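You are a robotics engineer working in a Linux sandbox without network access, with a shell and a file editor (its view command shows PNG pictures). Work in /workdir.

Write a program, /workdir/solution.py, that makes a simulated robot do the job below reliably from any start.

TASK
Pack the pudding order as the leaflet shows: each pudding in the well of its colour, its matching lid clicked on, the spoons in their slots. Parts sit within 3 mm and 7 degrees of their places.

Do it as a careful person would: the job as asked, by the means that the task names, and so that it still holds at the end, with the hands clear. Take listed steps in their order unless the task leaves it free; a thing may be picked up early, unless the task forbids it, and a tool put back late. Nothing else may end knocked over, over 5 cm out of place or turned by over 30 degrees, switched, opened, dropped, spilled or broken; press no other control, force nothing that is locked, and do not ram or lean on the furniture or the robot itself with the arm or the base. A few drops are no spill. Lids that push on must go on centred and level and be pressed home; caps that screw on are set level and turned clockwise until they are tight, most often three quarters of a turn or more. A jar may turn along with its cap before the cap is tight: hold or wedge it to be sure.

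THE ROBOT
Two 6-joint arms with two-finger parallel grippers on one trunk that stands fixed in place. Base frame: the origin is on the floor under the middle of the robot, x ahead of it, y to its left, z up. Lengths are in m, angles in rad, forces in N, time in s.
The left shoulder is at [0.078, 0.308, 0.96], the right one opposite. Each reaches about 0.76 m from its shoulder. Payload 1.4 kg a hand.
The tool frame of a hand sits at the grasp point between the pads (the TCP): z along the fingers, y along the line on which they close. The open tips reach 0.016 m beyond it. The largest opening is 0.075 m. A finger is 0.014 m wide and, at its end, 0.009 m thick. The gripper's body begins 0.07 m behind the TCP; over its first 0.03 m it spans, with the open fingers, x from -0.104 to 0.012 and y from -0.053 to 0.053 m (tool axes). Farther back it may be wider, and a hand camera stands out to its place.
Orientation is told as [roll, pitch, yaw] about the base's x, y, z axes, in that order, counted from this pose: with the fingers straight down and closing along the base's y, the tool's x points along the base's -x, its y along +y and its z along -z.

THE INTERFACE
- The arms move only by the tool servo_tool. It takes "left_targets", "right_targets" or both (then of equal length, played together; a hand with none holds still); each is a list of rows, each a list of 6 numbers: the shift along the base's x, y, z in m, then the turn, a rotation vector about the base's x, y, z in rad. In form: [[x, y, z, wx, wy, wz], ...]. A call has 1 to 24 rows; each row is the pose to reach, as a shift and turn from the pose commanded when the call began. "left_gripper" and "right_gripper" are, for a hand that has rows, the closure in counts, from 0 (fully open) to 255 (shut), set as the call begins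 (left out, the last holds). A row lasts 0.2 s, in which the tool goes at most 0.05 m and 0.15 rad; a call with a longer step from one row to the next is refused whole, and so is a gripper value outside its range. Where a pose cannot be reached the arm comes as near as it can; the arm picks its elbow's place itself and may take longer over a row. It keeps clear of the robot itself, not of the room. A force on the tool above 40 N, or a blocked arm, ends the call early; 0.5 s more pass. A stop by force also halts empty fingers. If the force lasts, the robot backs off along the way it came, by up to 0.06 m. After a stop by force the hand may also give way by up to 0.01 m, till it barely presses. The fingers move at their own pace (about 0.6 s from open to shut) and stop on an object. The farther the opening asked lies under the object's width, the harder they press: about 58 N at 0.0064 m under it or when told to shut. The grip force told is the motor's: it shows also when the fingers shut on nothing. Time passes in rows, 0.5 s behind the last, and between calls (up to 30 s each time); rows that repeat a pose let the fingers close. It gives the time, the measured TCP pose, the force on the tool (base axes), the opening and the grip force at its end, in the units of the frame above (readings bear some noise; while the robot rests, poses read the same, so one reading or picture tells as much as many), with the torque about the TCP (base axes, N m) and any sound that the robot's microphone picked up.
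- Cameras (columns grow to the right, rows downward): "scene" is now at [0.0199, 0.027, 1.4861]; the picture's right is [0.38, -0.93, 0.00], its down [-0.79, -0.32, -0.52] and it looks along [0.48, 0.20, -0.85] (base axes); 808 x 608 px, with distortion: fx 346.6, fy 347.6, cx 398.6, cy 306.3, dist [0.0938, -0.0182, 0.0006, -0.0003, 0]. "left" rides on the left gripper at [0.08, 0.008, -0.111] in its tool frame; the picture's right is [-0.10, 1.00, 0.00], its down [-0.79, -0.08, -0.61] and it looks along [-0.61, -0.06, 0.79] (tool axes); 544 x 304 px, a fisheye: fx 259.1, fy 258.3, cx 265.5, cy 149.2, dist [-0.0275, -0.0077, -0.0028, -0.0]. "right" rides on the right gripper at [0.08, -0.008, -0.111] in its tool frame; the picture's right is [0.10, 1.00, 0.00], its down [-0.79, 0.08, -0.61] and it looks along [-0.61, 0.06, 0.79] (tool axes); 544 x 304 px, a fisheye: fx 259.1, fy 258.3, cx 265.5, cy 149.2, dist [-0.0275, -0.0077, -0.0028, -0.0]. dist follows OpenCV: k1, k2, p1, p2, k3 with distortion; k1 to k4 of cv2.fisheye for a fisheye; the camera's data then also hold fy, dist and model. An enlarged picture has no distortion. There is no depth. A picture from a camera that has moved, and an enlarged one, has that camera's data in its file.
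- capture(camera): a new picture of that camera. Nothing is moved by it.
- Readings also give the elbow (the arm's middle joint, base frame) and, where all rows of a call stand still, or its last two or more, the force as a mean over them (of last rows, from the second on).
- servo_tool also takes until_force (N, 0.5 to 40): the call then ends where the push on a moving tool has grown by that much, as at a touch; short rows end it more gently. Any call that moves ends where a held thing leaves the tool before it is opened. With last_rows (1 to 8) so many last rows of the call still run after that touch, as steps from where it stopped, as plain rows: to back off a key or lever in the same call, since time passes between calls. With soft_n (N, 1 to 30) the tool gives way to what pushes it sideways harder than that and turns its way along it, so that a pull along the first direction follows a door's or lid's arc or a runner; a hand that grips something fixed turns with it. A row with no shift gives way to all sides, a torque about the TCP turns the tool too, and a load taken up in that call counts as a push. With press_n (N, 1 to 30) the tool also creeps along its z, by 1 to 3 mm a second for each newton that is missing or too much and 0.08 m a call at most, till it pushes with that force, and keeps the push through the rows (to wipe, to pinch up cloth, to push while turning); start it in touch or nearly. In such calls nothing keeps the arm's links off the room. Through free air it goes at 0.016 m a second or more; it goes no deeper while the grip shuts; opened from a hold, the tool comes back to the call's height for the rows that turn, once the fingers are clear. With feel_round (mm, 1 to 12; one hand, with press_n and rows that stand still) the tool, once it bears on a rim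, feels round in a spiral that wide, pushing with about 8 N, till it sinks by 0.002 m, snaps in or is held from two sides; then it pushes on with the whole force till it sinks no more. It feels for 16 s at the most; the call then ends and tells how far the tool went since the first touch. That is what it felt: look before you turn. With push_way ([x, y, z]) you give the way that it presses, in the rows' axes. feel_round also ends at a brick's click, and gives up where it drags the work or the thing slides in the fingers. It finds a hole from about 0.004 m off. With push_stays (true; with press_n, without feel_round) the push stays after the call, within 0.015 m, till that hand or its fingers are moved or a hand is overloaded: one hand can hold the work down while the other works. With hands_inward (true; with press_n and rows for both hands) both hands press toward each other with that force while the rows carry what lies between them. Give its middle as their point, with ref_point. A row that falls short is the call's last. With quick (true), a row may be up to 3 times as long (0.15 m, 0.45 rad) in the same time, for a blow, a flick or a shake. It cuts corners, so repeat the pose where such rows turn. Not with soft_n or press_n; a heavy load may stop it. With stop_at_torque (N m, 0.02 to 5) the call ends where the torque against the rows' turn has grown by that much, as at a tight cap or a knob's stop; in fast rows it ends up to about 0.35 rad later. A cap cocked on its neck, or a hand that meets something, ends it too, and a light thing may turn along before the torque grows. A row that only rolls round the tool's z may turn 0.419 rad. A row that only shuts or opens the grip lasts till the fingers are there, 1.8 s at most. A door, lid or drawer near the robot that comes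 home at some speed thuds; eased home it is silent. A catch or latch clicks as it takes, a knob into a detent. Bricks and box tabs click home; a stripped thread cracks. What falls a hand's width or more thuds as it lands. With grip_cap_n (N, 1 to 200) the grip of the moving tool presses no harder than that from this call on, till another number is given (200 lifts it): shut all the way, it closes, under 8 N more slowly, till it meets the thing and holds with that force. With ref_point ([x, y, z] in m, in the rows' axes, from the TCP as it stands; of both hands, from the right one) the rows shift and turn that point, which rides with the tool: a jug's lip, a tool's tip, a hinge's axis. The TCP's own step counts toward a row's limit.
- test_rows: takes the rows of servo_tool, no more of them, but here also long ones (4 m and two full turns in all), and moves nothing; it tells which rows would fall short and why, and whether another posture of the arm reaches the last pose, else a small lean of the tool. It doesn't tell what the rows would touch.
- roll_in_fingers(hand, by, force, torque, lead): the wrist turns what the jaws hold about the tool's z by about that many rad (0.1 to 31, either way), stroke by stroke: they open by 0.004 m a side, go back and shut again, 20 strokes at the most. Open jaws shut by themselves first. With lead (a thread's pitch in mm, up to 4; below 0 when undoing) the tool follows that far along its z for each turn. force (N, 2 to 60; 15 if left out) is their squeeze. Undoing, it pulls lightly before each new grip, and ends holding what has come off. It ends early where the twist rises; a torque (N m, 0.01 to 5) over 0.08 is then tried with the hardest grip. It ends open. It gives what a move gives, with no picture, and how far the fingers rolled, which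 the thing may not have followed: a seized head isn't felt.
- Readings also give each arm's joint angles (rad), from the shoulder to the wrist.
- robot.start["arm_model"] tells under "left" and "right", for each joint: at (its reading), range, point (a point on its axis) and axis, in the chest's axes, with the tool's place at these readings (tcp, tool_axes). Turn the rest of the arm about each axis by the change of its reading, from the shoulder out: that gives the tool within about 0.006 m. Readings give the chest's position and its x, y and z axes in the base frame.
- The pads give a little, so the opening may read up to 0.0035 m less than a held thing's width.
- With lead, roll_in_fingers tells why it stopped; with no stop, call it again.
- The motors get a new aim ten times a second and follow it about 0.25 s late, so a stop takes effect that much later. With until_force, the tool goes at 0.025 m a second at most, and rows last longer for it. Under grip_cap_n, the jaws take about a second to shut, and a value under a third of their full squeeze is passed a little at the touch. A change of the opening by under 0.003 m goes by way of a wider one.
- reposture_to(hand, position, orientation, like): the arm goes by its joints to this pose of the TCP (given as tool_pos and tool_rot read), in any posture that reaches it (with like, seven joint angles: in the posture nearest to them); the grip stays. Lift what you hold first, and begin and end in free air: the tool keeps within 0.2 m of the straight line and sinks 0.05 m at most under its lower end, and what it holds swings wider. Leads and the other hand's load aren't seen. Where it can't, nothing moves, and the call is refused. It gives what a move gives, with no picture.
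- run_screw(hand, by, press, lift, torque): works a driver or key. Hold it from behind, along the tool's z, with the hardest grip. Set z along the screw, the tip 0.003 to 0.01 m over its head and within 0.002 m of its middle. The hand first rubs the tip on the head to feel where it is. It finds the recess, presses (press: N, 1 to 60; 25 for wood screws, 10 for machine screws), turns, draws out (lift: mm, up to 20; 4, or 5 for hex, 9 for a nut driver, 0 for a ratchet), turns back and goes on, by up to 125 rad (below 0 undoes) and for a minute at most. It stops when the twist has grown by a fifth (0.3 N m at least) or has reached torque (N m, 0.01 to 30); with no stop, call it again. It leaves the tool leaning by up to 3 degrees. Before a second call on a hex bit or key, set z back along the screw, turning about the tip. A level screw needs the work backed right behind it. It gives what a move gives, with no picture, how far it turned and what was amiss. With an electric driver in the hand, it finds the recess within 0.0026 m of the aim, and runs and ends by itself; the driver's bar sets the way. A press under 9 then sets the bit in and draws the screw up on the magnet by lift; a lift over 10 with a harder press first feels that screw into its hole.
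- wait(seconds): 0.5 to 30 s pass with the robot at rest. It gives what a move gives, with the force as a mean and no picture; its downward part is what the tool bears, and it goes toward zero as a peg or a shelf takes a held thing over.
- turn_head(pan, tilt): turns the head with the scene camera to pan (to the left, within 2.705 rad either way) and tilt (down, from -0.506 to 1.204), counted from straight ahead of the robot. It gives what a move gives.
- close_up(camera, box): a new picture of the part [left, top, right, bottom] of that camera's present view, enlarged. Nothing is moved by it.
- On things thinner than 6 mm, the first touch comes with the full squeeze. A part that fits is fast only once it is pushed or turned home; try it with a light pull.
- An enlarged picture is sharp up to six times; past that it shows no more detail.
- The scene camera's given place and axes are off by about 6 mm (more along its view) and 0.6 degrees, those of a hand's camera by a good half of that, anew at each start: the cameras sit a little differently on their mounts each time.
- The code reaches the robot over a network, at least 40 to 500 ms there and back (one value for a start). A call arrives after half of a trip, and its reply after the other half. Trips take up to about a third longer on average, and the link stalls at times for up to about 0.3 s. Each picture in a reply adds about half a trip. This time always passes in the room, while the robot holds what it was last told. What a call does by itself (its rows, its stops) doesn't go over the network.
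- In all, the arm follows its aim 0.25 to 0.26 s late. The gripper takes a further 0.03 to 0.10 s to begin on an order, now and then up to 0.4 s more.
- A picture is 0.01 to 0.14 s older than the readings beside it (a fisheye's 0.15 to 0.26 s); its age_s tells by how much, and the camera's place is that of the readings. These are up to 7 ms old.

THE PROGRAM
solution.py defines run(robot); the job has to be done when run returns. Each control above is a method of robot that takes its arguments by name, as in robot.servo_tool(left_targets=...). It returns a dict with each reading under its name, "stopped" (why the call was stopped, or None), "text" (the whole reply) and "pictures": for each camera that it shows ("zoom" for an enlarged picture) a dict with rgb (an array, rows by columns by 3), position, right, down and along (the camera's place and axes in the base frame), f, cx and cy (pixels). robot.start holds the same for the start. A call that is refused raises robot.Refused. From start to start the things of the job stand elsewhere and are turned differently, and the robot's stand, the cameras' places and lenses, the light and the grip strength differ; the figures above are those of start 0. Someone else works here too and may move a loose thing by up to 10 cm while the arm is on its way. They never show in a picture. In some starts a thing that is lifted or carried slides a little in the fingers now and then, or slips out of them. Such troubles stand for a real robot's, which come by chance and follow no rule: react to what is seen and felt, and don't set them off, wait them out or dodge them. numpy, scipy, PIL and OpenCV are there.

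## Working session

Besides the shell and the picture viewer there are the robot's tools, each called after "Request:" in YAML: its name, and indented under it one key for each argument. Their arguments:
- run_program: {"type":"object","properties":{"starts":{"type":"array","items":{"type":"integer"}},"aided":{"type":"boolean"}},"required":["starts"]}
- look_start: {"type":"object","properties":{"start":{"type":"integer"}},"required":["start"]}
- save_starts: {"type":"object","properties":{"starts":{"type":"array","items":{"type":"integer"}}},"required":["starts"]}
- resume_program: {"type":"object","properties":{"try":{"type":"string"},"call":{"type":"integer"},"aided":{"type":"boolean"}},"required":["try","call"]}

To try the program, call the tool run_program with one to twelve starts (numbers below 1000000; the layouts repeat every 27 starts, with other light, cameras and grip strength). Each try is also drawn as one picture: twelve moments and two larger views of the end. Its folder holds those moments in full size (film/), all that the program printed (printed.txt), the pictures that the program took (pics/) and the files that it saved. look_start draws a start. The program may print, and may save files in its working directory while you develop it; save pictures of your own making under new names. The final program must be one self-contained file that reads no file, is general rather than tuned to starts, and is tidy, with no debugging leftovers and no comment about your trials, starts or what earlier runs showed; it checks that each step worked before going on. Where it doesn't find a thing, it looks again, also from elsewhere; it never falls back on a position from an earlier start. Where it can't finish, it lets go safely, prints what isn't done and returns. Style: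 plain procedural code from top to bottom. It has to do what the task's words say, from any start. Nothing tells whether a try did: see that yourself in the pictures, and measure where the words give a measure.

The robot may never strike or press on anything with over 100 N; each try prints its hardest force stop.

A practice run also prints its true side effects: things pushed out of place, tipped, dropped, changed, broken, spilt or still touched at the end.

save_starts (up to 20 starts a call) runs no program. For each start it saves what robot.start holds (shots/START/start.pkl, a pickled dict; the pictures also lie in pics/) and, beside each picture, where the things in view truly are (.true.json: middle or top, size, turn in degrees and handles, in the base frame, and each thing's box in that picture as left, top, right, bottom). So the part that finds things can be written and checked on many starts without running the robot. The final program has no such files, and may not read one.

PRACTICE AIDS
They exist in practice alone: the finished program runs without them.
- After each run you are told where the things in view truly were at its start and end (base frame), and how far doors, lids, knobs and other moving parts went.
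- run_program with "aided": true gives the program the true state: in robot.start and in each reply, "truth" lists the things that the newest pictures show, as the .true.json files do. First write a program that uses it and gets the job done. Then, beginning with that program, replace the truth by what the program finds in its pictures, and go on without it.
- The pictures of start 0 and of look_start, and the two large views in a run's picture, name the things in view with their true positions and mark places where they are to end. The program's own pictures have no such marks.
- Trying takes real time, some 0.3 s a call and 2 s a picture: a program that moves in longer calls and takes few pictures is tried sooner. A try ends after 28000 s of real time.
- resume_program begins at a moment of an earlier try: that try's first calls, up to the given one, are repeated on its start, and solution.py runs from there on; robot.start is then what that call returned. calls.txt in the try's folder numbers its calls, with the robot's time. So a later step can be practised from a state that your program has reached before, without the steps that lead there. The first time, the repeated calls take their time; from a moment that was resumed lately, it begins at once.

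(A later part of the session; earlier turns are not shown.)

```bash
cd /workdir; cat src/40_find.py; cat dbg.py; cat build.sh lg.sh; cat show.py
```

```text
# ---------------------------------------------------------------- finding things

CONFIRMED, CLEAR = 0.6, 0.8


class Setback(Exception):
    """A step did not work out; the job goes on from a fresh look."""


def take_view(robot, world, camera, points):
    view = close_up(robot, world, camera, points)
    if camera == "scene":
        world["poses"]["camera", "scene"] = view["given"] @ world["scene error"]
    else:
        world[camera]["reading"] = view["given"] @ inverse(world[camera]["given mount"])
        refresh(world)
    return view


def carrier_poses(plate):
    return {PLATE: plate, **{("well", flavour): plate @ pose_of([*place, 0]) for flavour, place in WELLS.items()},
            **{("slot", number): plate @ pose_of([*place, 0]) for number, place in enumerate(SLOTS)}}


def board_poses(board):
    return {BOARD: board, **{("stand", number): board @ pose_of([*place, 0]) for number, place in enumerate(STANDS)}}


def packed(world):
    """The parts that sit in the carrier."""
    return [name for name, holder in world["holder"].items() if holder and holder[0] in HOME.values()]


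def carrier_guesses(poses, view):
    """Places where four spots differ from the middle between them as the wells' colours do from the pulp."""
    cell, hub = 0.004, np.mean(list(WELLS.values()), 0)
    points = np.dstack(np.broadcast_arrays(*np.meshgrid(np.arange(0.1, 0.9, cell), np.arange(-0.7, 0.7, cell)), BOARD_Z + FLOOR))
    pixels = project(poses, view, points)
    colours, seen = cv2.GaussianBlur(np.log(colours_at(view, pixels)), (0, 0), 1.2), in_picture(view, pixels)
    guesses = []
    for yaw in np.radians(np.arange(-180, 180, 8)):
        misfit = np.where(seen, 0.0, np.inf)
        for flavour, place in WELLS.items():
            step = np.round(turn(UP * yaw)[:2, :2] @ (place - hub) / cell).astype(int)
            off = np.roll(colours, -step, (1, 0)) - colours - np.subtract(COLOURS["well", flavour], COLOURS[PLATE])
            misfit += ((off - 0.6 * off.mean(2, keepdims=True)) ** 2).sum(2)
        centre = points.reshape(-1, 3)[misfit.argmin()]
        guesses.append((misfit.min(), pose_of([*centre[:2], BOARD_Z]) @ spin(yaw) @ pose_of([*-hub, 0])))
    return [pose for _, pose in sorted(guesses, key=lambda guess: guess[0])[:4]]


def fit_carrier(world, view, guess, span):
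    """Fit the carrier and the scene camera's error to a view; keep them if the picture bears them out."""
    poses = {**carrier_poses(guess), **world["poses"]}
    group = named(poses, *CARRIER) + packed(world)
    poses.update({name: squared_up(guess @ inverse(poses[PLATE]) @ poses[name]) for name in group})
    movers = [on_board_mover(poses, group, 0.03, 0.1), mover([view["camera"]], poses[view["camera"]], 0.007, 0.008)]
    poses, support = fit(poses, [view], group, movers, [(view, group, span)] + [(view, group, 0.015)] * (span > 0.05))
    if backing(support, "scene", group) < 0.7:
        return False
    world["poses"].update(poses)
    world["scene error"] = inverse(view["given"]) @ poses[view["camera"]]
    return True


def find_carrier(robot, world):
    """Find the carrier by its colours or, if it has been moved, around its last place."""
    poses = world["poses"]
    for pan in (None, 0.4, -0.4, 0.0):
        if pan is not None:
            robot.turn_head(pan=pan, tilt=1.0)
        view = take_view(robot, world, "scene", placed(poses["camera", "scene"], [(-0.7, -0.5, 1), (0.7, 0.5, 1)]))
        guesses = [(guess, 0.025) for guess in carrier_guesses(poses, view)]
        guesses += [(poses[PLATE] @ spin(yaw), 0.11) for yaw in (0, 0.25, -0.25) if PLATE in poses and not pan]
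        if any(fit_carrier(world, view, *guess) for guess in guesses):
            view = take_view(robot, world, "scene", ball(middle(poses, PLATE), 0.16))
            if fit_carrier(world, view, poses[PLATE], 0.01):
                return poses.update(board_poses(poses.get(BOARD, poses[PLATE])))
    raise Setback("the carrier is not found")


def hues(colours):
    red, green, blue = np.moveaxis(np.asarray(colours), -1, 0)
    return np.stack([red - green, (red + green) / 2 - blue, 0.13 * (red + green + blue)], -1)


def board_grid(poses, cell):
    """A grid of points on the board, and which of them lie clear of the carrier."""
    xs, ys = np.meshgrid(np.arange(*BOARD_X, cell), np.arange(*BOARD_Y, cell))
    points = placed(poses[BOARD], np.dstack([xs, ys, 0 * xs]))
    return points, distance_to("plate", seen_from(poses[PLATE], points) + UP * FLOOR) > 0


def has_flavour(poses, view, points, flavour):
    """At which points of a grid the view shows a flavour's colour, judged against the colour of the board."""
    grid, bare = board_grid(poses, 0.008)
    pixels = project(poses, view, grid)
    board = np.log(colours_at(view, pixels))[bare & in_picture(view, pixels)]
    if len(board) < 50:
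        return np.zeros(points.shape[:2], bool)
    white, pixels = np.median(board[board.sum(1) >= np.median(board.sum(1))], 0), project(poses, view, points)
    hue, samples = hues(np.log(colours_at(view, pixels)) - white), named(COLOURS, "cup", "lid")
    likeness = unit(hue) @ unit(hues([COLOURS[name] for name in samples])).T
    return ((np.array([name[1] for name in samples])[likeness.argmax(2)] == flavour)
            & (likeness.max(2) > 0.85) & (length(hue) > 0.22) & in_picture(view, pixels))


def coloured_spots(poses, view, name):
    """The middles of the largest patches of a part's colour over the board that no known thing accounts for."""
    cell, height = 0.002, 0.7 * HEIGHT[name[0]]
    points, mask = board_grid(poses, cell)
    points += height * UP
    mask &= has_flavour(poses, view, points, name[1])
    rays = points[mask] - poses[view["camera"]][:3, 3]
    mask[mask] = unobstructed(poses, view, points[mask] - rays * height / rays[:, 2:])
    mask = cv2.morphologyEx(np.pad(mask, 2).astype(np.uint8), cv2.MORPH_CLOSE, np.ones((3, 3)))
    depth, spots = cv2.distanceTransform(mask, cv2.DIST_L2, 3)[2:-2, 2:-2] * cell, []
    while depth.max() > 0.007 and len(spots) < 8:
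        spots.append(points.reshape(-1, 3)[depth.argmax()])
        depth[length(points - spots[-1]) < 0.045] = 0
    return spots


def colour_is_right(poses, view, name):
    """Whether most of what shows of a cup's or lid's top has the colour of its flavour."""
    points = placed(poses[name], [(x, y, 0.92 * HEIGHT[name[0]]) for radius in (0.008, 0.016) for x, y in outline(radius, count=16)])
    points = points[in_picture(view, project(poses, view, points)) & unobstructed(poses, view, points, name)]
    return len(points) > 3 and has_flavour(poses, view, points[None], name[1]).mean() > 0.5


def likely_sites(world, view, name):
    """Where a missing part may be: on a spot of its colour, or in a free holder that takes it."""
    poses, (kind, label) = world["poses"], name
    holders = {"spoon": named(poses, "stand", "slot"), "cup": named(poses, "well")}
    return ([site_on_board(spot) for spot in (coloured_spots(poses, view, name) if kind != "spoon" else ())]
            + [site_in(poses, holder) for holder in holders.get(kind, {("cup", label)} & world["done"])
               if holder not in world["holder"].values()])


def seek(world, views, name):
    """Try a missing part at each likely site, and note it at the one that the views bear out best."""
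    poses, best = world["poses"], 0.7
    for view, site in [(view, site) for view in views for site in likely_sites(world, view, name)]:
        tried, loose = {**poses, name: site["pose"]}, not site["holder"]
        movers = [on_board_mover(tried, [name], 0.03) if loose else part_mover(tried, name, site["holder"], True),
                  mover([view["camera"]], poses[view["camera"]], 0.003 if loose else 0.001, 1e-4)]
        tried, support = fit(tried, [view], [name], movers, [(view, [name], 0.03)] * loose)
        share = backing(support, view["camera"][1], [name])
        if share > best and (name[0] == "spoon" or colour_is_right(tried, view, name)):
            best, poses[name], world["holder"][name] = share, tried[name], site["holder"]
        if best > 0.9:
            break


def part_mover(poses, name, holder, may_sit_high=False):
    """A mover for a part or stand that may be a little off its known pose."""
    if holder is None:
        return on_board_mover(poses, [name], 0.001 if name[0] == "stand" else 0.004)
    if holder[0] == "hand":
        return mover([name], poses[holder], (0.004, 0.002, 0.004), (0.015, 0.06, 0.015))
    return mover([name], poses[name], (0.001, 0.001, 0.003 if may_sit_high else 0.0005), 0.02)


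def part_movers(world, names, target=None):
    return [part_mover(world["poses"], name, world["holder"].get(name), name == target) for name in named(names, "stand", *PARTS)]


def adopt(world, poses, support, cameras, names):
    """Keep the fitted poses of the things that a camera confirmed, and tell which these are."""
    confirmed = [name for name in names if max(backing(support, camera, [name]) for camera in cameras) > CONFIRMED]
    world["poses"].update({name: poses[name] for name in confirmed})
    return confirmed


def survey(robot, world):
    """Check the whole board with the scene camera, and seek what is plainly gone. Gives the parts that are seen."""
    poses, camera = world["poses"], ("camera", "scene")
    halves = [[(x, y, z) for x in BOARD_X for y in (end, -0.1 * end) for z in (0, 0.06)] for end in BOARD_Y]
    for _ in range(3):
        if BOARD in poses:
            views = [take_view(robot, world, "scene", placed(poses[BOARD], half)) for half in halves]
            names, group = named(poses, *CARRIER, "stand", *PARTS), named(poses, *CARRIER) + packed(world)
            movers = [mover([camera], poses[camera], 0.003, 0.004), on_board_mover(poses, group, 0.002, 0.01)]
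            fitted, support = fit(poses, views, names, movers + part_movers(world, names))
            if backing(support, "scene", group) > 0.7:
                break
        find_carrier(robot, world)
    else:
        raise Setback("the carrier is not seen clearly")
    poses.update({name: fitted[name] for name in [camera, *group]})
    world["scene error"] = inverse(views[0]["given"]) @ poses[camera]
    seen = adopt(world, fitted, support, ["scene"], named(names, "stand", *PARTS))
    for name in named(names, *PARTS):
        if support["scene", name][0] > 30 and backing(support, "scene", [name]) < (0.35 if name in world["done"] else 0.5):
            forget(world, name)
    missing = [name for name in ORDER if name not in poses]
    for name in sorted(missing, key=lambda part: part[0]) * 2:
        if name not in poses:
            seek(world, views, name)
    return seen + [name for name in missing if name in poses]


def calibrate_mount(robot, world, arm):
    """Find where the hand's camera truly sits from the outline of the open fingertips."""
    poses, hand, tips = world["poses"], world[arm], fingers(arm)
    view = take_view(robot, world, arm, np.vstack([ball(poses[name][:3, 3], 0.03) for name in tips]))
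    near = {name: poses[name] for name in [view["camera"], *tips]}
    near, support = fit(near, [view], tips, [mover([view["camera"]], near[view["camera"]], 0.004, 0.005)], [(view, tips, 0.014)])
    if min(backing(support, arm, [name]) for name in tips) > 0.7:
        hand["mount"] = inverse(poses["hand", arm]) @ near[view["camera"]]
        refresh(world)


def in_sight(poses, arm, name):
    """Whether more than a sliver of a thing is in the hand camera's free line of sight."""
    return unobstructed(poses, {"camera": ("camera", arm)}, placed(poses[name], edges_of(name)[:, 0]), name).mean() > 0.3


def look(robot, world, arm, points, target=None):
    """Fit the hand, what it holds and the things around these points. Gives the things that were confirmed."""
    hand, held, poses = world[arm], [world[arm]["holds"]] * bool(world[arm]["holds"]), world["poses"]
    around = [name for name in named(poses, *CARRIER, "stand", *PARTS)
              if name not in held and length(middle(poses, name) - np.mean(points, 0)) < 0.25]
    others = [name for name in around if name != target]
    riding = [("hand", arm), ("camera", arm), *fingers(arm), *held]
    # The hand's camera sees a spoon edge on, and little of the board when the hand is nearly level.
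    with_scene = named([target, *held] if target else held, "spoon") or poses["hand", arm][2, 2] > -0.65
    best = (-np.inf,)
    for shift, tilt in np.outer((1, 3), doubt(world, arm)):
        span = min(0.05, 2 * (shift + 0.2 * tilt))
        views = [take_view(robot, world, arm, np.vstack([ball(point, span) for point in points]))]
        if with_scene:
            views.append(take_view(robot, world, "scene", ball(np.mean(points, 0), 0.09)))
        sweeps = [(view, around, reach) for view, reach in zip(views, (span, 0.005))] + [(view, held, 0.012) for view in views]
        if target in named(around, *PARTS) and world["holder"][target] is None:
            sweeps.append((views[0], [target], 0.012))
        for count in sorted({0, len(views), len(sweeps)}, reverse=True):
            movers = [mover(riding, poses["hand", arm], shift, tilt), mover([("camera", "scene")], poses["camera", "scene"], 0.002, 0.003)]
            fitted, support = fit(poses, views, around + held, movers + part_movers(world, around + held, target), sweeps[:count])
            best = max(best, (sum(found - 0.5 * sought for sought, found in support.values()), fitted, support), key=lambda one: one[0])
            if min(backing(support, arm, group) for group in (around, held or around, [target] if target else around)) > CLEAR:
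                break
        _, fitted, support = best
        if max(backing(support, arm, others), backing(support, arm, around)) > CONFIRMED:
            learn_error(world, arm, fitted["hand", arm])
            confirmed = adopt(world, fitted, support, [arm, "scene"], around + held)
            if hand["holds"] in confirmed:
                hand["grip"] = inverse(fitted["hand", arm]) @ fitted[hand["holds"]]
            refresh(world)
            return confirmed
    return []




# ================= DEV ONLY =================
import pickle, time, traceback, copy
LOG=open('say.txt','w'); FITS=[]; ST={'t':0,'pic':0,'world':None,'calls':0,'real':time.time()}
def say(*a): print(f"[{ST['calls']} {ST['t']:.0f}]",*a,file=LOG,flush=True)
def mm(v): return np.round(np.asarray(v)*1000,1).tolist()
def dg(v): return np.round(np.degrees(v),1).tolist()
def nm(n): return f"{n[0]}:{n[1]}" if n else None
class Spy:
    def __init__(s,r): s.r=r; s.start=r.start; s.Refused=r.Refused
    def __getattr__(s,k):
        def call(**kw):
            ST['calls']+=1
            rep=getattr(s.r,k)(**kw)
            ST['t']=rep.get('time',ST['t'])
            if k=='close_up': ST['pic']+=1
            if 'truth' in rep and k=='close_up': ST['truth']=rep['truth']
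            if k=='wait': say('  wait',mm(rep['left_gripper_width']),mm(rep['right_gripper_width']),rep.get('heard'))
            if k=='servo_tool':
                a='left' if 'left_targets' in kw else 'right'; rows=np.array(kw[a+'_targets']); h=ST['world'][a]
                got=twist_between(h['reading'],read_pose(rep,a))
                ex={x:y for x,y in rep.items() if x not in s.start and 'mean' not in x and 'allow' not in x and x not in('truth',)}
                say('  servo',a[0],len(rows),'cmd',mm(rows[-1,:3]),dg(rows[-1,3:]),'miss',mm(got[:3]-rows[-1,:3]),dg(got[3:]-rows[-1,3:]),'F',rep[a+'_wrist_force'],'w',mm(rep[a+'_gripper_width']),rep[a+'_finger_force'],{x:y for x,y in kw.items() if 'targets' not in x} or '',rep['stopped'] or '',ex or '')
            return rep
        return call
def wrap(name):
    def deco(f):
        old=globals()[name]; globals()[name]=lambda *a,**k: f(old,*a,**k)
    return deco
@wrap('new_world')
def _(old,*a): ST['world']=old(*a); return ST['world']
@wrap('close_up')
def _(old,*a): v=old(*a); v['id']=ST['pic']; return v
@wrap('fit')
def _(old,poses,views,names,movers,sweeps=()):
    sv=lambda v:{k:x for k,x in v.items() if k!='image'}
    rec=dict(holder=dict(ST['world']['holder']),call=ST['calls'],poses=dict(poses),views=[sv(v) for v in views],names=list(names),movers=copy.deepcopy(movers),sweeps=[(v['id'],list(g),s) for v,g,s in sweeps])
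    out=old(poses,views,names,movers,sweeps); rec.update(out=out[0],support=out[1],truth=ST.get('truth'),reading={a:ST['world'][a]['reading'] for a in ARMS}); FITS.append(rec); ST['fit']=rec; ST['movers']=movers
    return out
def sup(rec,least=15): return ' '.join(f"{c[0]}/{n[0][:2]}{str(n[1])[:3]}={v[1]/v[0]:.2f}" for (c,n),v in rec['support'].items() if v[0]>least and (n[0] in PARTS or n[0]=='finger'))
@wrap('look')
def _(old,robot,world,arm,points,target=None,**k):
    held=world[arm]['holds']; g=world[arm]['grip']; out=old(robot,world,arm,points,target,**k); r=ST['fit']; H=('hand',arm)
    d=twist_between(r['poses'][H],r['out'][H]); b=twist_between(world[arm]['reading'],world['poses'][H]); s=''
    if target in r['poses']: e=twist_between(r['poses'][target],r['out'][target]); s+=f" target {mm(e[:3])} {dg(e[3:])}"
    if held: e=twist_between(g,inverse(r['out'][H])@r['out'][held]); s+=f" inhand {mm(e[:3])} {dg(e[3:])}"
    fx=named(r['names'],*CARRIER,'stand')
    say('LOOK',f'fit{len(FITS)-1}',arm[0],nm(target),'ok' if out else 'FAIL','hand',mm(d[:3]),dg(d[3:]),'bias',mm(b[:3]),dg(b[3:]),s,'fix',[round(float(backing(r['support'],v['camera'][1],fx)),2) for v in r['views']],sup(r))
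    return out
@wrap('calibrate_mount')
def _(old,robot,world,arm): old(robot,world,arm); say('MOUNT',f'fit{len(FITS)-1}',arm,mm(world[arm]['mount'][:3,3]-world[arm]['given mount'][:3,3]),sup(ST['fit']))
@wrap('survey')
def _(old,robot,world):
    n=len(FITS); before=dict(world['poses']); out=old(robot,world); P=world['poses']; k=[i for i in range(n,len(FITS)) if len(FITS[i]['views'])==2][-1]; r=FITS[k]
    say('SURVEY',f'fit{k}','fits',len(FITS)-n,'carrier',round(backing(r['support'],'scene',named(P,'well','slot')),2),mm(twist_between(r['poses'][PLATE],P[PLATE])[:2]),sup(r),'unconfirmed',[nm(x) for x in ORDER if x not in out],'new',{nm(x):(mm(P[x][:2,3]),nm(world['holder'][x])) for x in out if x in P and x[0]!='stand' and (x not in before or length(P[x][:3,3]-before[x][:3,3])>0.005)})
    pickle.dump(FITS,open('fits.pkl','wb')); return out
@wrap('seek')
def _(old,world,views,name):
    n=len(FITS); old(world,views,name); sh=sorted([(round(float(backing(r['support'],views[0]['camera'][1],[name])),2),n+i) for i,r in enumerate(FITS[n:])],reverse=True)
    say('  seek',nm(name),views[0]['camera'][1],len(sh),sh[:4],name in world['poses'])
@wrap('forget')
def _(old,world,name): say('FORGET',nm(name)); old(world,name)
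@wrap('search_by_hand')
def _(old,robot,world,wanted): say('HANDSEARCH',wanted); old(robot,world,wanted)
def st(s): return (s['arm'][0],round(np.degrees(np.arccos(-s['grasp']['tool'][2,2]))),s['grasp']['width'],'spin',dg(heading(s['site']['pose']@s['turn']@s['grasp']['tool'])),'cost',round(s['cost'],1),nm(s['site']['holder']))
@wrap('pick')
def _(old,robot,world,name,s): say('PICK',nm(name),*st(s),mm(world['poses'][name][:3,3]),'real',round(time.time()-ST['real'])); return old(robot,world,name,s)
@wrap('put')
def _(old,robot,world,name,s): say('PUT',nm(name),*st(s)); return old(robot,world,name,s)
@wrap('home_in')
def _(old,*a,**k): c=ST['calls']; o=old(*a,**k); say(' homed',mm(o),'in',ST['calls']-c); return o
@wrap('pack')
def _(old,robot,world,name,holder):
    try: old(robot,world,name,holder)
    finally:
        P=world['poses']; h=world['holder'].get(name); pickle.dump(FITS,open('fits.pkl','wb'))
        if h and h[0]!='hand': say(' SEAT',nm(name),nm(h),mm(middle(P,name)-middle({name:site_in(P,h)['pose']},name)),dg(lean(P[name])),name in world['done'])
_init=Setback.__init__
def _say(s,*a): say('RAISE',*a); Exception.__init__(s,*a)
Setback.__init__=_say
def guarded(old,robot):
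    try: old(Spy(robot))
    except Exception: say(traceback.format_exc()); print(traceback.format_exc()[-200:])
    finally:
        say('END real',round(time.time()-ST['real']),'cpu',round(time.process_time())); pickle.dump(FITS,open('fits.pkl','wb')); pickle.dump(ST['world'],open('world.pkl','wb'))
wrap('run')(guarded)
#!/bin/bash
# build.sh [final]
if [ "$1" = final ]; then cat src/*.py > solution.py; else cat src/*.py dbg.py $1 > solution.py; fi
python3 -m py_compile solution.py && wc -l solution.py
#!/bin/bash
# lg.sh run from to [width]
sed -n "$2,$3p" runs/$1*/say.txt | sed "s/, /,/g; s/np.float64//g; s/{'stops so far': [0-9]*}//; s/{'[a-z]* hand out of reach.*/OOR/; s/stopped in row.*/STOP/; s/'grip_cap_n'/cap/; s/'[a-z]*_gripper'/g/" | cut -c1-${4:-230}
"""show.py run fit[:kind:label]... [raw] [re] [h=..] [c=..] [r=..]"""
from dev import *
a=sys.argv[2:]; o={x.split('=')[0]:float(x.split('=')[1]) for x in a if '=' in x}; ims=[];nms=[]
for x in a:
    if not x[0].isdigit(): continue
    q=x.split(':'); r=load(sys.argv[1],int(q[0])); P=refit(r)[0] if 're' in a else r['out']
    for v in r['views']:
        L=[overlay(P,v,r['names'])]
        if 'raw' in a: L.append(overlay(P,v,[]))
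        if 'only' in a: L=[overlay(P,v,[])]
        for im in L:
            if len(q)>1: im=crop(im,P,v,middle(P,(q[1],int(q[2]) if q[2].isdigit() else q[2])),o.get('r',0.06))
            ims.append(im); nms.append(x)
mont('tmp/a.png',ims,int(o.get('c',3)),int(o.get('h',500)),nms)
```

```bash
cd /workdir; grep -n "PICK\|RAISE\|FORGET" runs/031_start203/say.txt | sed "s/, /,/g; s/np.float64//g" | cut -c1-200 | head -50
```

```text
24:[14 52] PICK spoon:1 r 50 0.003 spin 44.8 cost 0.2 stand:1 [674.1,-47.9,748.4] real 380
53:[43 117] PICK spoon:0 r 65 0.003 spin 44.5 cost 0.4 stand:0 [716.5,-5.3,748.0] real 772
87:[77 189] PICK spoon:2 r 20 0.003 spin 44.8 cost 0.1 stand:2 [419.1,-303.1,748.3] real 1177
115:[105 251] PICK spoon:3 r 20 0.003 spin 44.8 cost 0.2 stand:3 [376.9,-345.8,748.5] real 1309
163:[155 351] PICK cup:matcha l 32 0.053 spin -22.6 cost 0.0 None [479.2,125.2,748.0] real 1514
188:[176 396] PICK cup:mango r 50 0.053 spin 17.0 cost 0.6 None [712.4,-100.7,748.1] real 1580
222:[206 454] PICK cup:cocoa l 32 0.053 spin -9.4 cost 0.0 None [618.1,207.4,748.0] real 1687
247:[227 500] PICK lid:cocoa r 25 0.06 spin -3.7 cost 2.2 None [202.2,-229.6,748.0] real 1763
268:[246 548] PICK stand:1 r 45 0.015 spin 45.0 cost 2.1 None [673.2,-47.0,748.0] real 1852
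297:[273 598] PICK cup:berry l 69 0.053 spin -18.3 cost 2.2 None [756.2,69.8,747.4] real 1967
301:[277 616] RAISE it is a farther stretch than it seemed
307:[283 628] PICK cup:berry l 69 0.052848841046895245 spin -18.4 cost 2.3 None [756.0,69.7,747.5] real 2007
323:[295 662] RAISE the fingers did not close on it
328:[301 672] FORGET cup:berry
331:[301 672] RAISE it is out of reach
333:[303 672] RAISE it is out of reach
335:[305 672] RAISE it is out of reach
337:[307 672] PICK lid:matcha r 10 0.06 spin -59.6 cost 0.1 None [261.3,-352.3,747.3] real 2120
359:[325 742] PICK lid:mango r 25 0.06 spin 37.2 cost 0.0 None [503.1,37.1,747.1] real 2175
382:[344 783] PICK lid:cocoa r 10 0.06 spin -45.0 cost 0.0 None [342.6,-462.7,747.1] real 2234
```

```bash
cd /workdir; grep -n "PICK\|RAISE\|PUT" runs/031_start121/say.txt | sed "s/, /,/g; s/np.float64//g" | cut -c1-200 | head -20
```

```text
24:[14 60] PICK spoon:0 l 10 0.003 spin -89.9 cost 0.4 stand:0 [504.7,300.0,748.3] real 440
35:[24 101] PUT spoon:0 l 10 0.003 spin -89.7 cost 0.2 slot:0
56:[46 135] PICK spoon:1 l 10 0.003 spin -90.5 cost 0.3 stand:1 [504.5,240.3,748.3] real 943
66:[55 172] PUT spoon:1 l 10 0.003 spin -90.0 cost 0.2 slot:1
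93:[83 234] PICK spoon:2 r 30 0.003 spin 90.4 cost 0.4 stand:2 [506.8,-120.8,748.1] real 1503
103:[92 266] PUT spoon:2 r 30 0.003 spin 90.1 cost 0.2 slot:2
157:[145 338] RAISE it does not go into its place
159:[146 340] PUT spoon:2 r 30 0.003 spin 90.1 cost 0.2 slot:2
196:[185 396] PICK spoon:3 r 30 0.003 spin 89.8 cost 0.4 stand:3 [506.3,-180.5,748.4] real 1825
206:[194 424] PUT spoon:3 r 30 0.003 spin 90.3 cost 0.2 slot:3
255:[243 491] RAISE it does not go into its place
257:[244 493] PUT spoon:3 r 30 0.003 spin 90.3 cost 0.2 slot:3
312:[301 574] PICK cup:matcha l 22 0.053 spin -35.9 cost 0.0 None [292.3,211.8,748.3] real 2175
320:[307 595] PUT cup:matcha l 22 0.053 spin 0.3 cost 0.1 well:matcha
337:[322 620] PICK cup:mango l 22 0.053 spin -3.3 cost 0.1 None [602.3,269.3,748.0] real 2242
344:[327 639] PUT cup:mango l 22 0.053 spin -10.0 cost 0.1 well:mango
360:[341 664] PICK cup:cocoa l 12 0.053 spin 7.1 cost 0.0 None [428.0,346.1,748.0] real 2305
368:[347 684] PUT cup:cocoa l 12 0.053 spin -33.6 cost 0.0 well:cocoa
384:[361 709] PICK cup:berry l 12 0.053 spin -45.1 cost 0.3 None [235.4,400.5,748.2] real 2367
393:[368 730] PUT cup:berry l 12 0.053 spin -22.6 cost 0.0 well:berry
```

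```bash
cd /workdir; ./lg.sh 031_start121 103 157 250
```

```text
[92 266] PUT spoon:2 r 30 0.003 spin 90.1 cost 0.2 slot:2
[93 269]   servo r 12 cmd [-45.4,161.5,6.5] [1.4,0.9,-0.2] miss [0.1,-0.7,6.1] [0.5,-0.7,-0.2] F [5.5,3.6,0.9] w 2.4 19.6   
[95 269] LOOK fit87 r slot:2 ok hand [-3.8,-0.3,-3.5] [-0.5,0.1,0.4] bias [-6.3,-16.0,-15.0] [-5.0,3.4,-0.1]  target [0.0,0.0,0.0] [0.0,0.0,0.0] inhand [0.2,0.3,-3.2] [-0.2,-0.1,-0.2] fix [0.97,0.97] r/cumat=0.94 r/sp0=1.00 r/sp1=0.92 r/sp2=0.98 s/sp
[96 273]   servo r 3 cmd [3.2,1.1,-18.6] [-0.0,0.5,-0.5] miss [-3.6,0.9,1.6] [-0.2,0.2,0.4] F [0.5,0.5,1.3] w 2.4 19.9   
[97 274]   servo r 2 cmd [2.9,-0.5,-3.7] [0.1,-0.1,-0.3] miss [0.6,0.4,0.1] [-0.0,-0.1,-0.0] F [0.0,-0.3,0.3] w 2.4 19.4   
[97 274]  homed [0.1,-0.6,-1.0] in 1
[99 274] LOOK fit88 r slot:2 ok hand [-0.2,0.5,0.1] [-0.0,-0.0,0.1] bias [-6.8,-15.7,-14.8] [-5.0,3.4,-0.0]  target [0.0,0.0,0.0] [0.0,0.0,0.0] inhand [2.4,0.3,4.2] [-0.4,0.0,0.3] fix [0.98,0.98] r/cumat=0.95 r/sp1=1.00 r/sp2=0.88 s/sp0=0.96 s/sp1=0.
[100 278]   servo r 2 cmd [-1.0,-1.5,2.9] [0.1,-0.2,-0.0] miss [-1.6,-0.8,-6.9] [-0.3,0.6,0.0] F [0.4,1.4,-1.0] w 2.4 19.4   
[101 280]   servo r 2 cmd [1.3,0.5,6.0] [0.2,-0.5,-0.0] miss [-0.4,-0.2,-1.3] [-0.1,0.1,0.1] F [0.5,-1.1,0.7] w 2.4 19.3   
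[102 281]   servo r 2 cmd [0.4,0.2,2.3] [0.2,-0.2,-0.1] miss [-0.7,0.9,-0.2] [0.1,0.1,-0.0] F [-5.0,-2.5,-1.3] w 2.4 19.4   
[103 282]   servo r 2 cmd [0.5,-0.8,0.7] [0.0,-0.2,-0.0] miss [0.6,-0.4,-0.2] [-0.0,0.2,-0.2] F [-1.7,-1.0,-1.6] w 2.4 20.1   
[103 282]  homed [-0.1,0.2,0.4] in 4
[105 282] LOOK fit89 r slot:2 ok hand [-0.3,0.1,-0.4] [0.0,0.0,0.0] bias [-7.0,-15.4,-15.3] [-5.0,3.5,-0.1]  target [0.0,0.0,0.0] [0.0,0.0,0.0] inhand [-2.5,-0.1,-4.1] [0.4,-0.1,0.2] fix [0.97,0.98] r/cumat=0.93 r/sp1=0.95 r/sp2=0.98 s/sp0=0.96 s/sp1
[106 286]   servo r 2 cmd [-1.1,-0.8,-3.4] [-0.0,0.0,0.4] miss [-1.9,-1.0,0.4] [-0.0,0.2,-0.3] F [1.4,1.8,-0.9] w 2.4 20.0   
[107 287]   servo r 2 cmd [1.4,0.7,-1.1] [-0.0,-0.1,0.3] miss [-0.9,-0.5,1.0] [0.0,-0.1,0.1] F [0.6,0.1,0.8] w 2.4 19.7   
[108 289]   servo r 2 cmd [0.9,0.5,-1.0] [-0.0,0.0,0.1] miss [1.2,-0.1,3.4] [0.2,-0.5,-0.1] F [-1.3,-0.2,0.3] w 2.4 19.7   
[109 290]   servo r 2 cmd [-0.9,0.1,-2.8] [-0.2,0.3,0.1] miss [0.6,0.1,0.5] [0.2,-0.3,0.3] F [1.0,0.5,1.5] w 2.4 19.4   
[110 291]   servo r 2 cmd [-0.6,-0.1,-1.0] [-0.2,0.3,-0.2] miss [0.1,-0.3,0.6] [-0.0,-0.1,0.1] F [-0.6,-0.6,-0.8] w 2.4 19.4   
[110 291]  homed [-0.5,0.3,-0.9] in 5
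[112 291] LOOK fit90 r slot:2 ok hand [0.0,0.1,0.4] [0.0,-0.1,0.0] bias [-7.1,-15.3,-15.0] [-5.0,3.4,-0.1]  target [0.0,0.0,0.0] [0.0,0.0,0.0] inhand [-0.2,0.0,-0.3] [0.2,0.0,0.3] fix [0.97,0.97] r/cumat=0.94 r/sp1=1.00 r/sp2=0.98 s/sp0=0.96 s/sp1=0.
[113 296]   servo r 2 cmd [-1.5,-0.3,-1.5] [-0.0,0.2,0.1] miss [-0.3,-0.5,1.1] [0.0,-0.1,-0.1] F [-1.1,0.1,-0.5] w 2.4 19.7   
[113 296]  homed [-0.2,0.4,-1.5] in 1
[115 296] LOOK fit91 r slot:2 ok hand [0.1,-0.2,-0.0] [0.0,-0.0,-0.0] bias [-6.9,-15.6,-15.0] [-5.0,3.4,-0.1]  target [0.0,0.0,0.0] [0.0,0.0,0.0] inhand [-0.0,0.1,-0.1] [0.1,0.0,0.3] fix [0.97,0.97] r/cumat=0.96 r/sp1=1.00 r/sp2=0.96 s/sp0=0.96 s/sp1
[116 300]   servo r 2 cmd [-1.3,-0.1,-1.5] [0.0,0.2,0.3] miss [-1.8,-1.3,-2.1] [-0.2,0.2,-0.2] F [0.3,0.3,-0.3] w 2.4 20.0   
[117 301]   servo r 2 cmd [1.3,1.2,1.2] [0.1,-0.0,0.2] miss [-0.8,1.5,1.1] [0.3,0.1,0.3] F [-6.0,-3.5,0.0] w 2.4 19.6   
[118 303]   servo r 2 cmd [0.9,-1.1,-0.5] [-0.1,-0.1,-0.1] miss [0.5,-0.2,-0.1] [0.1,0.1,-0.1] F [-1.8,-1.1,0.4] w 2.4 19.6   
[118 303]  homed [-0.1,-0.3,-0.1] in 3
[120 303] LOOK fit92 r slot:2 ok hand [-0.0,0.1,0.5] [-0.0,0.0,-0.0] bias [-7.0,-15.4,-14.4] [-5.0,3.4,-0.0]  target [0.0,0.0,0.0] [0.0,0.0,0.0] inhand [0.2,0.1,0.5] [-0.1,-0.0,0.2] fix [0.97,0.97] r/cumat=0.94 r/sp1=0.95 r/sp2=0.94 s/sp0=0.96 s/sp1=
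[121 307]   servo r 2 cmd [-1.4,-0.8,-0.0] [-0.1,-0.2,0.1] miss [-0.2,-1.4,-1.0] [-0.0,0.4,-0.1] F [0.2,1.3,1.4] w 2.4 20.2   
[122 308]   servo r 2 cmd [0.0,1.0,0.7] [-0.0,-0.3,0.1] miss [0.1,-0.5,-1.1] [-0.2,-0.0,0.1] F [1.7,0.7,0.9] w 2.4 19.5   
[123 309]   servo r 2 cmd [-0.2,0.7,1.0] [0.1,-0.1,-0.0] miss [-0.9,0.4,-0.9] [-0.1,0.1,0.1] F [2.3,1.0,-0.9] w 2.4 19.6   
[124 310]   servo r 2 cmd [0.7,-0.1,0.9] [0.1,-0.1,-0.1] miss [0.2,-0.3,-0.8] [-0.1,0.0,0.0] F [0.1,0.5,1.0] w 2.4 19.9   
[124 310]  homed [-0.0,0.4,1.1] in 4
[126 310] LOOK fit93 r slot:2 ok hand [1.1,-1.5,-0.7] [0.0,0.0,-0.2] bias [-6.0,-17.0,-15.1] [-5.0,3.4,-0.2]  target [0.0,0.0,0.0] [0.0,0.0,0.0] inhand [-0.2,-0.0,-0.4] [0.2,0.0,0.0] fix [0.97,0.98] r/cumat=0.95 r/sp1=0.94 r/sp2=0.94 s/sp0=0.96 s/sp1
[127 314]   servo r 2 cmd [-2.1,0.8,1.1] [0.1,0.1,0.2] miss [-1.6,-1.5,-2.5] [0.0,0.4,-0.0] F [3.8,2.0,-1.2] w 2.4 19.8   
[128 316]   servo r 2 cmd [1.0,1.4,2.2] [0.0,-0.2,0.1] miss [0.1,-0.1,2.2] [0.1,-0.1,0.0] F [-0.7,-0.8,-0.8] w 2.4 20.0   
[128 316]  homed [-0.1,0.2,-1.6] in 2
[130 316] LOOK fit94 r slot:2 ok hand [0.4,-0.4,-0.2] [-0.0,-0.0,-0.0] bias [-5.5,-17.4,-15.3] [-5.0,3.4,-0.3]  target [0.0,0.0,0.0] [0.0,0.0,0.0] inhand [-0.0,-0.1,-0.0] [0.0,0.0,0.0] fix [0.97,0.97] r/cumat=0.95 r/sp1=0.90 r/sp2=0.98 s/sp0=0.96 s/s
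[131 319]   servo r 2 cmd [-1.8,-0.0,-1.4] [-0.0,0.1,0.1] miss [-1.5,-0.2,-1.8] [-0.0,0.2,0.0] F [3.6,1.8,0.5] w 2.4 19.2   
[132 321]   servo r 2 cmd [1.0,0.2,1.1] [-0.0,-0.1,0.1] miss [-1.4,-0.6,-1.3] [-0.1,0.2,-0.0] F [-0.2,-0.5,-0.9] w 2.4 19.6   
[133 322]   servo r 2 cmd [1.3,0.6,1.2] [0.1,-0.2,0.0] miss [-0.2,-0.0,1.1] [0.0,-0.3,-0.1] F [1.1,1.1,-0.3] w 2.4 19.3   
[133 322]  homed [0.2,0.1,-0.7] in 3
[135 322] LOOK fit95 r slot:2 ok hand [-0.0,-0.1,-0.0] [0.0,0.0,0.0] bias [-5.5,-17.5,-15.4] [-5.0,3.4,-0.3]  target [0.0,0.0,0.0] [0.0,0.0,0.0] inhand [-0.0,0.0,0.0] [-0.1,0.0,0.1] fix [0.97,0.97] r/cumat=0.95 r/sp1=1.00 r/sp2=0.96 s/sp0=0.97 s/sp1=
[136 326]   servo r 2 cmd [-1.1,-0.6,-0.6] [0.0,0.1,0.1] miss [-1.1,-0.7,-0.5] [-0.0,0.0,-0.1] F [0.2,0.0,-0.6] w 2.4 19.7   
[137 327]   servo r 2 cmd [0.7,0.5,0.2] [0.0,0.0,0.1] miss [1.8,0.6,5.4] [0.3,-0.5,0.2] F [-1.8,-1.2,0.0] w 2.4 19.4   
[138 329]   servo r 2 cmd [-1.5,-0.6,-4.1] [-0.2,0.3,-0.1] miss [0.0,-0.3,-0.9] [-0.0,0.0,0.0] F [0.6,-0.4,0.2] w 2.4 19.2   
[138 329]  homed [-0.4,0.2,-0.3] in 3
[140 329] LOOK fit96 r slot:2 ok hand [-0.2,0.3,0.3] [-0.0,-0.0,0.1] bias [-5.8,-17.3,-15.1] [-5.0,3.4,-0.2]  target [0.0,0.0,0.0] [0.0,0.0,0.0] inhand [0.0,-0.0,-0.1] [0.1,0.0,-0.0] fix [0.97,0.98] r/cumat=0.96 r/sp1=0.95 r/sp2=0.98 s/sp0=0.96 s/sp1
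[141 333]   servo r 2 cmd [-1.2,-0.7,-0.6] [-0.0,0.2,-0.1] miss [-2.2,-1.9,-1.3] [-0.3,0.3,0.1] F [-0.7,-1.3,0.0] w 2.4 19.7   
[142 334]   servo r 2 cmd [1.8,1.6,0.7] [0.2,-0.1,-0.1] miss [1.2,0.7,3.5] [0.4,-0.4,0.2] F [-1.7,-1.5,0.6] w 2.4 19.6   
[143 335]   servo r 2 cmd [-0.8,-0.6,-2.4] [-0.2,0.2,-0.1] miss [0.2,0.8,0.3] [0.2,-0.1,0.1] F [-0.2,-0.1,1.1] w 2.4 19.2   
[144 337]   servo r 2 cmd [-0.3,-0.7,-0.8] [-0.2,0.1,-0.1] miss [-0.7,-1.3,-3.6] [-0.2,0.4,-0.3] F [-3.4,-2.9,-0.9] w 2.4 20.1   
[145 338]   servo r 2 cmd [0.7,1.1,2.6] [0.1,-0.2,0.1] miss [-1.0,0.2,0.3] [0.1,0.1,-0.0] F [-1.3,-0.5,-0.4] w 2.4 19.6   
[145 338]  homed [1.3,-0.1,0.4] in 5
[145 338] RAISE it does not go into its place
```

```bash
cd /workdir; ./lg.sh 031_start203 297 330 260
```

```text
[273 598] PICK cup:berry l 69 0.053 spin -18.3 cost 2.2 None [756.2,69.8,747.4] real 1967
[274 615]   servo l 21 cmd [560.8,-377.6,-110.8] [34.7,-56.0,-78.9] miss [1.0,2.6,-0.8] [-0.1,0.4,0.5] F [-6.1,2.1,0.6] w 74.6 0.0 {g: 0}  
[275 616]   servo l 3 cmd [39.3,-26.7,-7.3] [-1.4,-3.9,-6.0] miss [-1.4,-2.3,2.5] [-0.1,-0.3,-0.2] F [-3.2,1.1,0.5] w 74.6 0.0   
[277 616] LOOK fit119 l cup:berry ok hand [-3.8,4.2,0.9] [0.0,-0.1,-0.0] bias [-9.7,5.7,11.8] [0.7,-3.5,0.2]  target [-0.3,-0.4,0.0] [-0.0,0.0,-0.0] fix [0.19,0.97] l/cuber=0.79 s/cuber=0.52
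[277 616] RAISE it is a farther stretch than it seemed
[278 620]   servo l 1 cmd [0.0,0.0,0.0] [0.0,0.0,0.0] miss [-0.6,0.1,0.4] [0.4,-0.2,-0.2] F [-1.8,-0.1,0.8] w 64.9 0.0 {cap: 200,g: 34}  
[279 622]   servo l 5 cmd [-27.2,9.2,41.1] [-0.0,-0.0,-0.0] miss [1.2,2.0,-8.0] [0.1,0.5,0.1] F [7.1,-2.5,-2.4] w 64.9 0.1   
[280 627]   servo l 21 cmd [-548.8,388.1,73.3] [-31.1,61.3,80.4] miss [-1.4,-3.0,3.8] [-0.0,-0.8,0.3] F [-0.2,0.0,-1.4] w 64.9 0.0   
[281 628]   servo l 2 cmd [-22.6,3.8,2.7] [-2.2,0.5,3.3] miss [0.1,-0.4,1.2] [-0.2,0.2,-0.2] F [0.5,-0.7,0.2] w 64.9 0.0   
[283 628] SURVEY fit120 fits 1 carrier 0.95 [-0.0,-0.1] s/cumat=0.98 s/cuman=0.97 s/cucoc=0.95 s/cuber=0.99 s/limat=0.96 s/liman=0.92 s/licoc=0.95 s/liber=0.95 s/sp0=0.94 s/sp1=0.96 s/sp2=0.97 s/sp3=0.92 unconfirmed [] new {}
[283 628] PICK cup:berry l 69 0.052848841046895245 spin -18.4 cost 2.3 None [756.0,69.7,747.5] real 2007
[284 644]   servo l 21 cmd [576.2,-388.1,-66.8] [34.7,-59.0,-80.3] miss [-1.9,6.2,2.3] [0.1,0.3,0.2] F [-6.3,2.0,-0.4] w 74.4 0.2 {g: 1}  
[285 646]   servo l 6 cmd [21.7,-14.8,-50.2] [-0.8,-2.1,-3.2] miss [4.0,-3.1,4.9] [-0.2,-0.2,-0.1] F [1.1,0.4,1.0] w 74.4 0.0   
[287 646] LOOK fit123 l cup:berry ok hand [0.3,0.2,-0.3] [0.1,-0.1,0.0] bias [-9.3,6.0,11.5] [0.7,-3.6,0.2]  target [-0.2,-0.1,0.0] [-0.0,0.0,-0.0] fix [0.0,0.93] l/cuber=0.79 s/cuber=0.57
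[288 650]   servo l 3 cmd [2.6,-4.7,-15.2] [-0.0,0.2,-0.2] miss [-2.6,-0.6,-4.1] [0.2,0.3,0.0] F [-2.1,1.2,0.5] w 74.4 0.0   
[289 651]   servo l 2 cmd [2.1,0.6,3.3] [-0.1,-0.2,-0.0] miss [0.7,-0.8,1.8] [-0.1,-0.3,-0.0] F [-0.9,0.5,-0.4] w 74.4 0.0   
[289 651]  homed [-0.2,0.9,-1.0] in 1
[290 652]   servo l 2 cmd [4.6,-0.9,-8.1] [-0.0,0.1,0.0] miss [0.5,1.2,-0.5] [0.0,-0.0,0.1] F [-7.8,3.2,1.4] w 74.4 0.1   
[290 652]  homed [0.7,-1.4,-1.5] in 1
[291 653]   servo l 2 cmd [5.1,-2.6,-8.2] [-0.0,0.0,-0.1] miss [-0.5,-1.0,0.4] [0.0,-0.0,-0.1] F [1.3,-0.9,0.4] w 74.4 0.2   
[292 654]   servo l 2 cmd [2.0,0.0,-2.8] [-0.0,0.0,0.0] miss [0.4,-0.7,0.4] [-0.0,-0.2,-0.0] F [-2.0,0.2,0.7] w 74.4 0.2   
[292 654]  homed [0.1,0.8,-1.1] in 2
[293 656]   servo l 2 cmd [5.1,-1.1,-8.5] [-0.0,0.1,0.0] miss [-0.1,-0.0,0.5] [0.0,-0.1,-0.0] F [-5.4,2.2,1.7] w 74.4 0.0   
[294 657]   servo l 2 cmd [1.3,-0.2,-2.4] [-0.0,0.1,-0.0] miss [-0.8,0.1,-1.1] [-0.0,0.2,-0.3] F [0.5,-0.2,-0.1] w 74.4 0.0   
[294 657]  homed [1.0,-0.2,0.6] in 2
[295 662]   servo l 1 cmd [0.0,0.0,0.0] [0.0,0.0,0.0] miss [0.9,0.8,-0.7] [0.0,0.0,0.0] F [7.2,-2.7,-2.5] w 0.0 0.0 {cap: 18,g: 255}  
[295 662] RAISE the fingers did not close on it
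[296 664]   servo l 1 cmd [0.0,0.0,0.0] [0.0,0.0,0.0] miss [-0.7,-1.1,-1.1] [0.0,0.0,-0.2] F [-1.2,-0.4,0.0] w 65.2 0.1 {cap: 200,g: 35}  
[297 665]   servo l 5 cmd [-27.0,9.0,41.0] [0.0,0.0,0.0] miss [0.1,0.3,-4.3] [0.0,0.2,-0.0] F [5.9,-2.3,-0.6] w 65.2 0.0   
[298 671]   servo l 21 cmd [-568.5,400.6,110.5] [-30.4,61.6,80.7] miss [-0.6,-0.5,-0.4] [0.4,0.1,0.4] F [0.8,0.0,-0.5] w 65.2 0.0   
[299 672]   servo l 2 cmd [-23.3,4.2,4.1] [-2.2,0.5,3.3] miss [0.4,-0.5,1.2] [-0.2,-0.2,0.2] F [0.3,0.4,-1.5] w 65.2 0.0   
[301 672] FORGET cup:berry
[301 672]   seek cup:berry scene 2 [(0.97,126),(0.48,125)] True
[301 672] SURVEY fit124 fits 3 carrier 0.94 [-0.1,-0.1] s/cumat=0.97 s/cuman=0.97 s/cucoc=0.95 s/cuber=0.19 s/limat=0.95 s/liman=0.91 s/licoc=0.94 s/liber=0.95 s/sp0=0.94 s/sp1=0.95 s/sp2=0.98 s/sp3=0.93 unconfirmed [] new {'cup:berry': ([778.4,59.1],None)}
```

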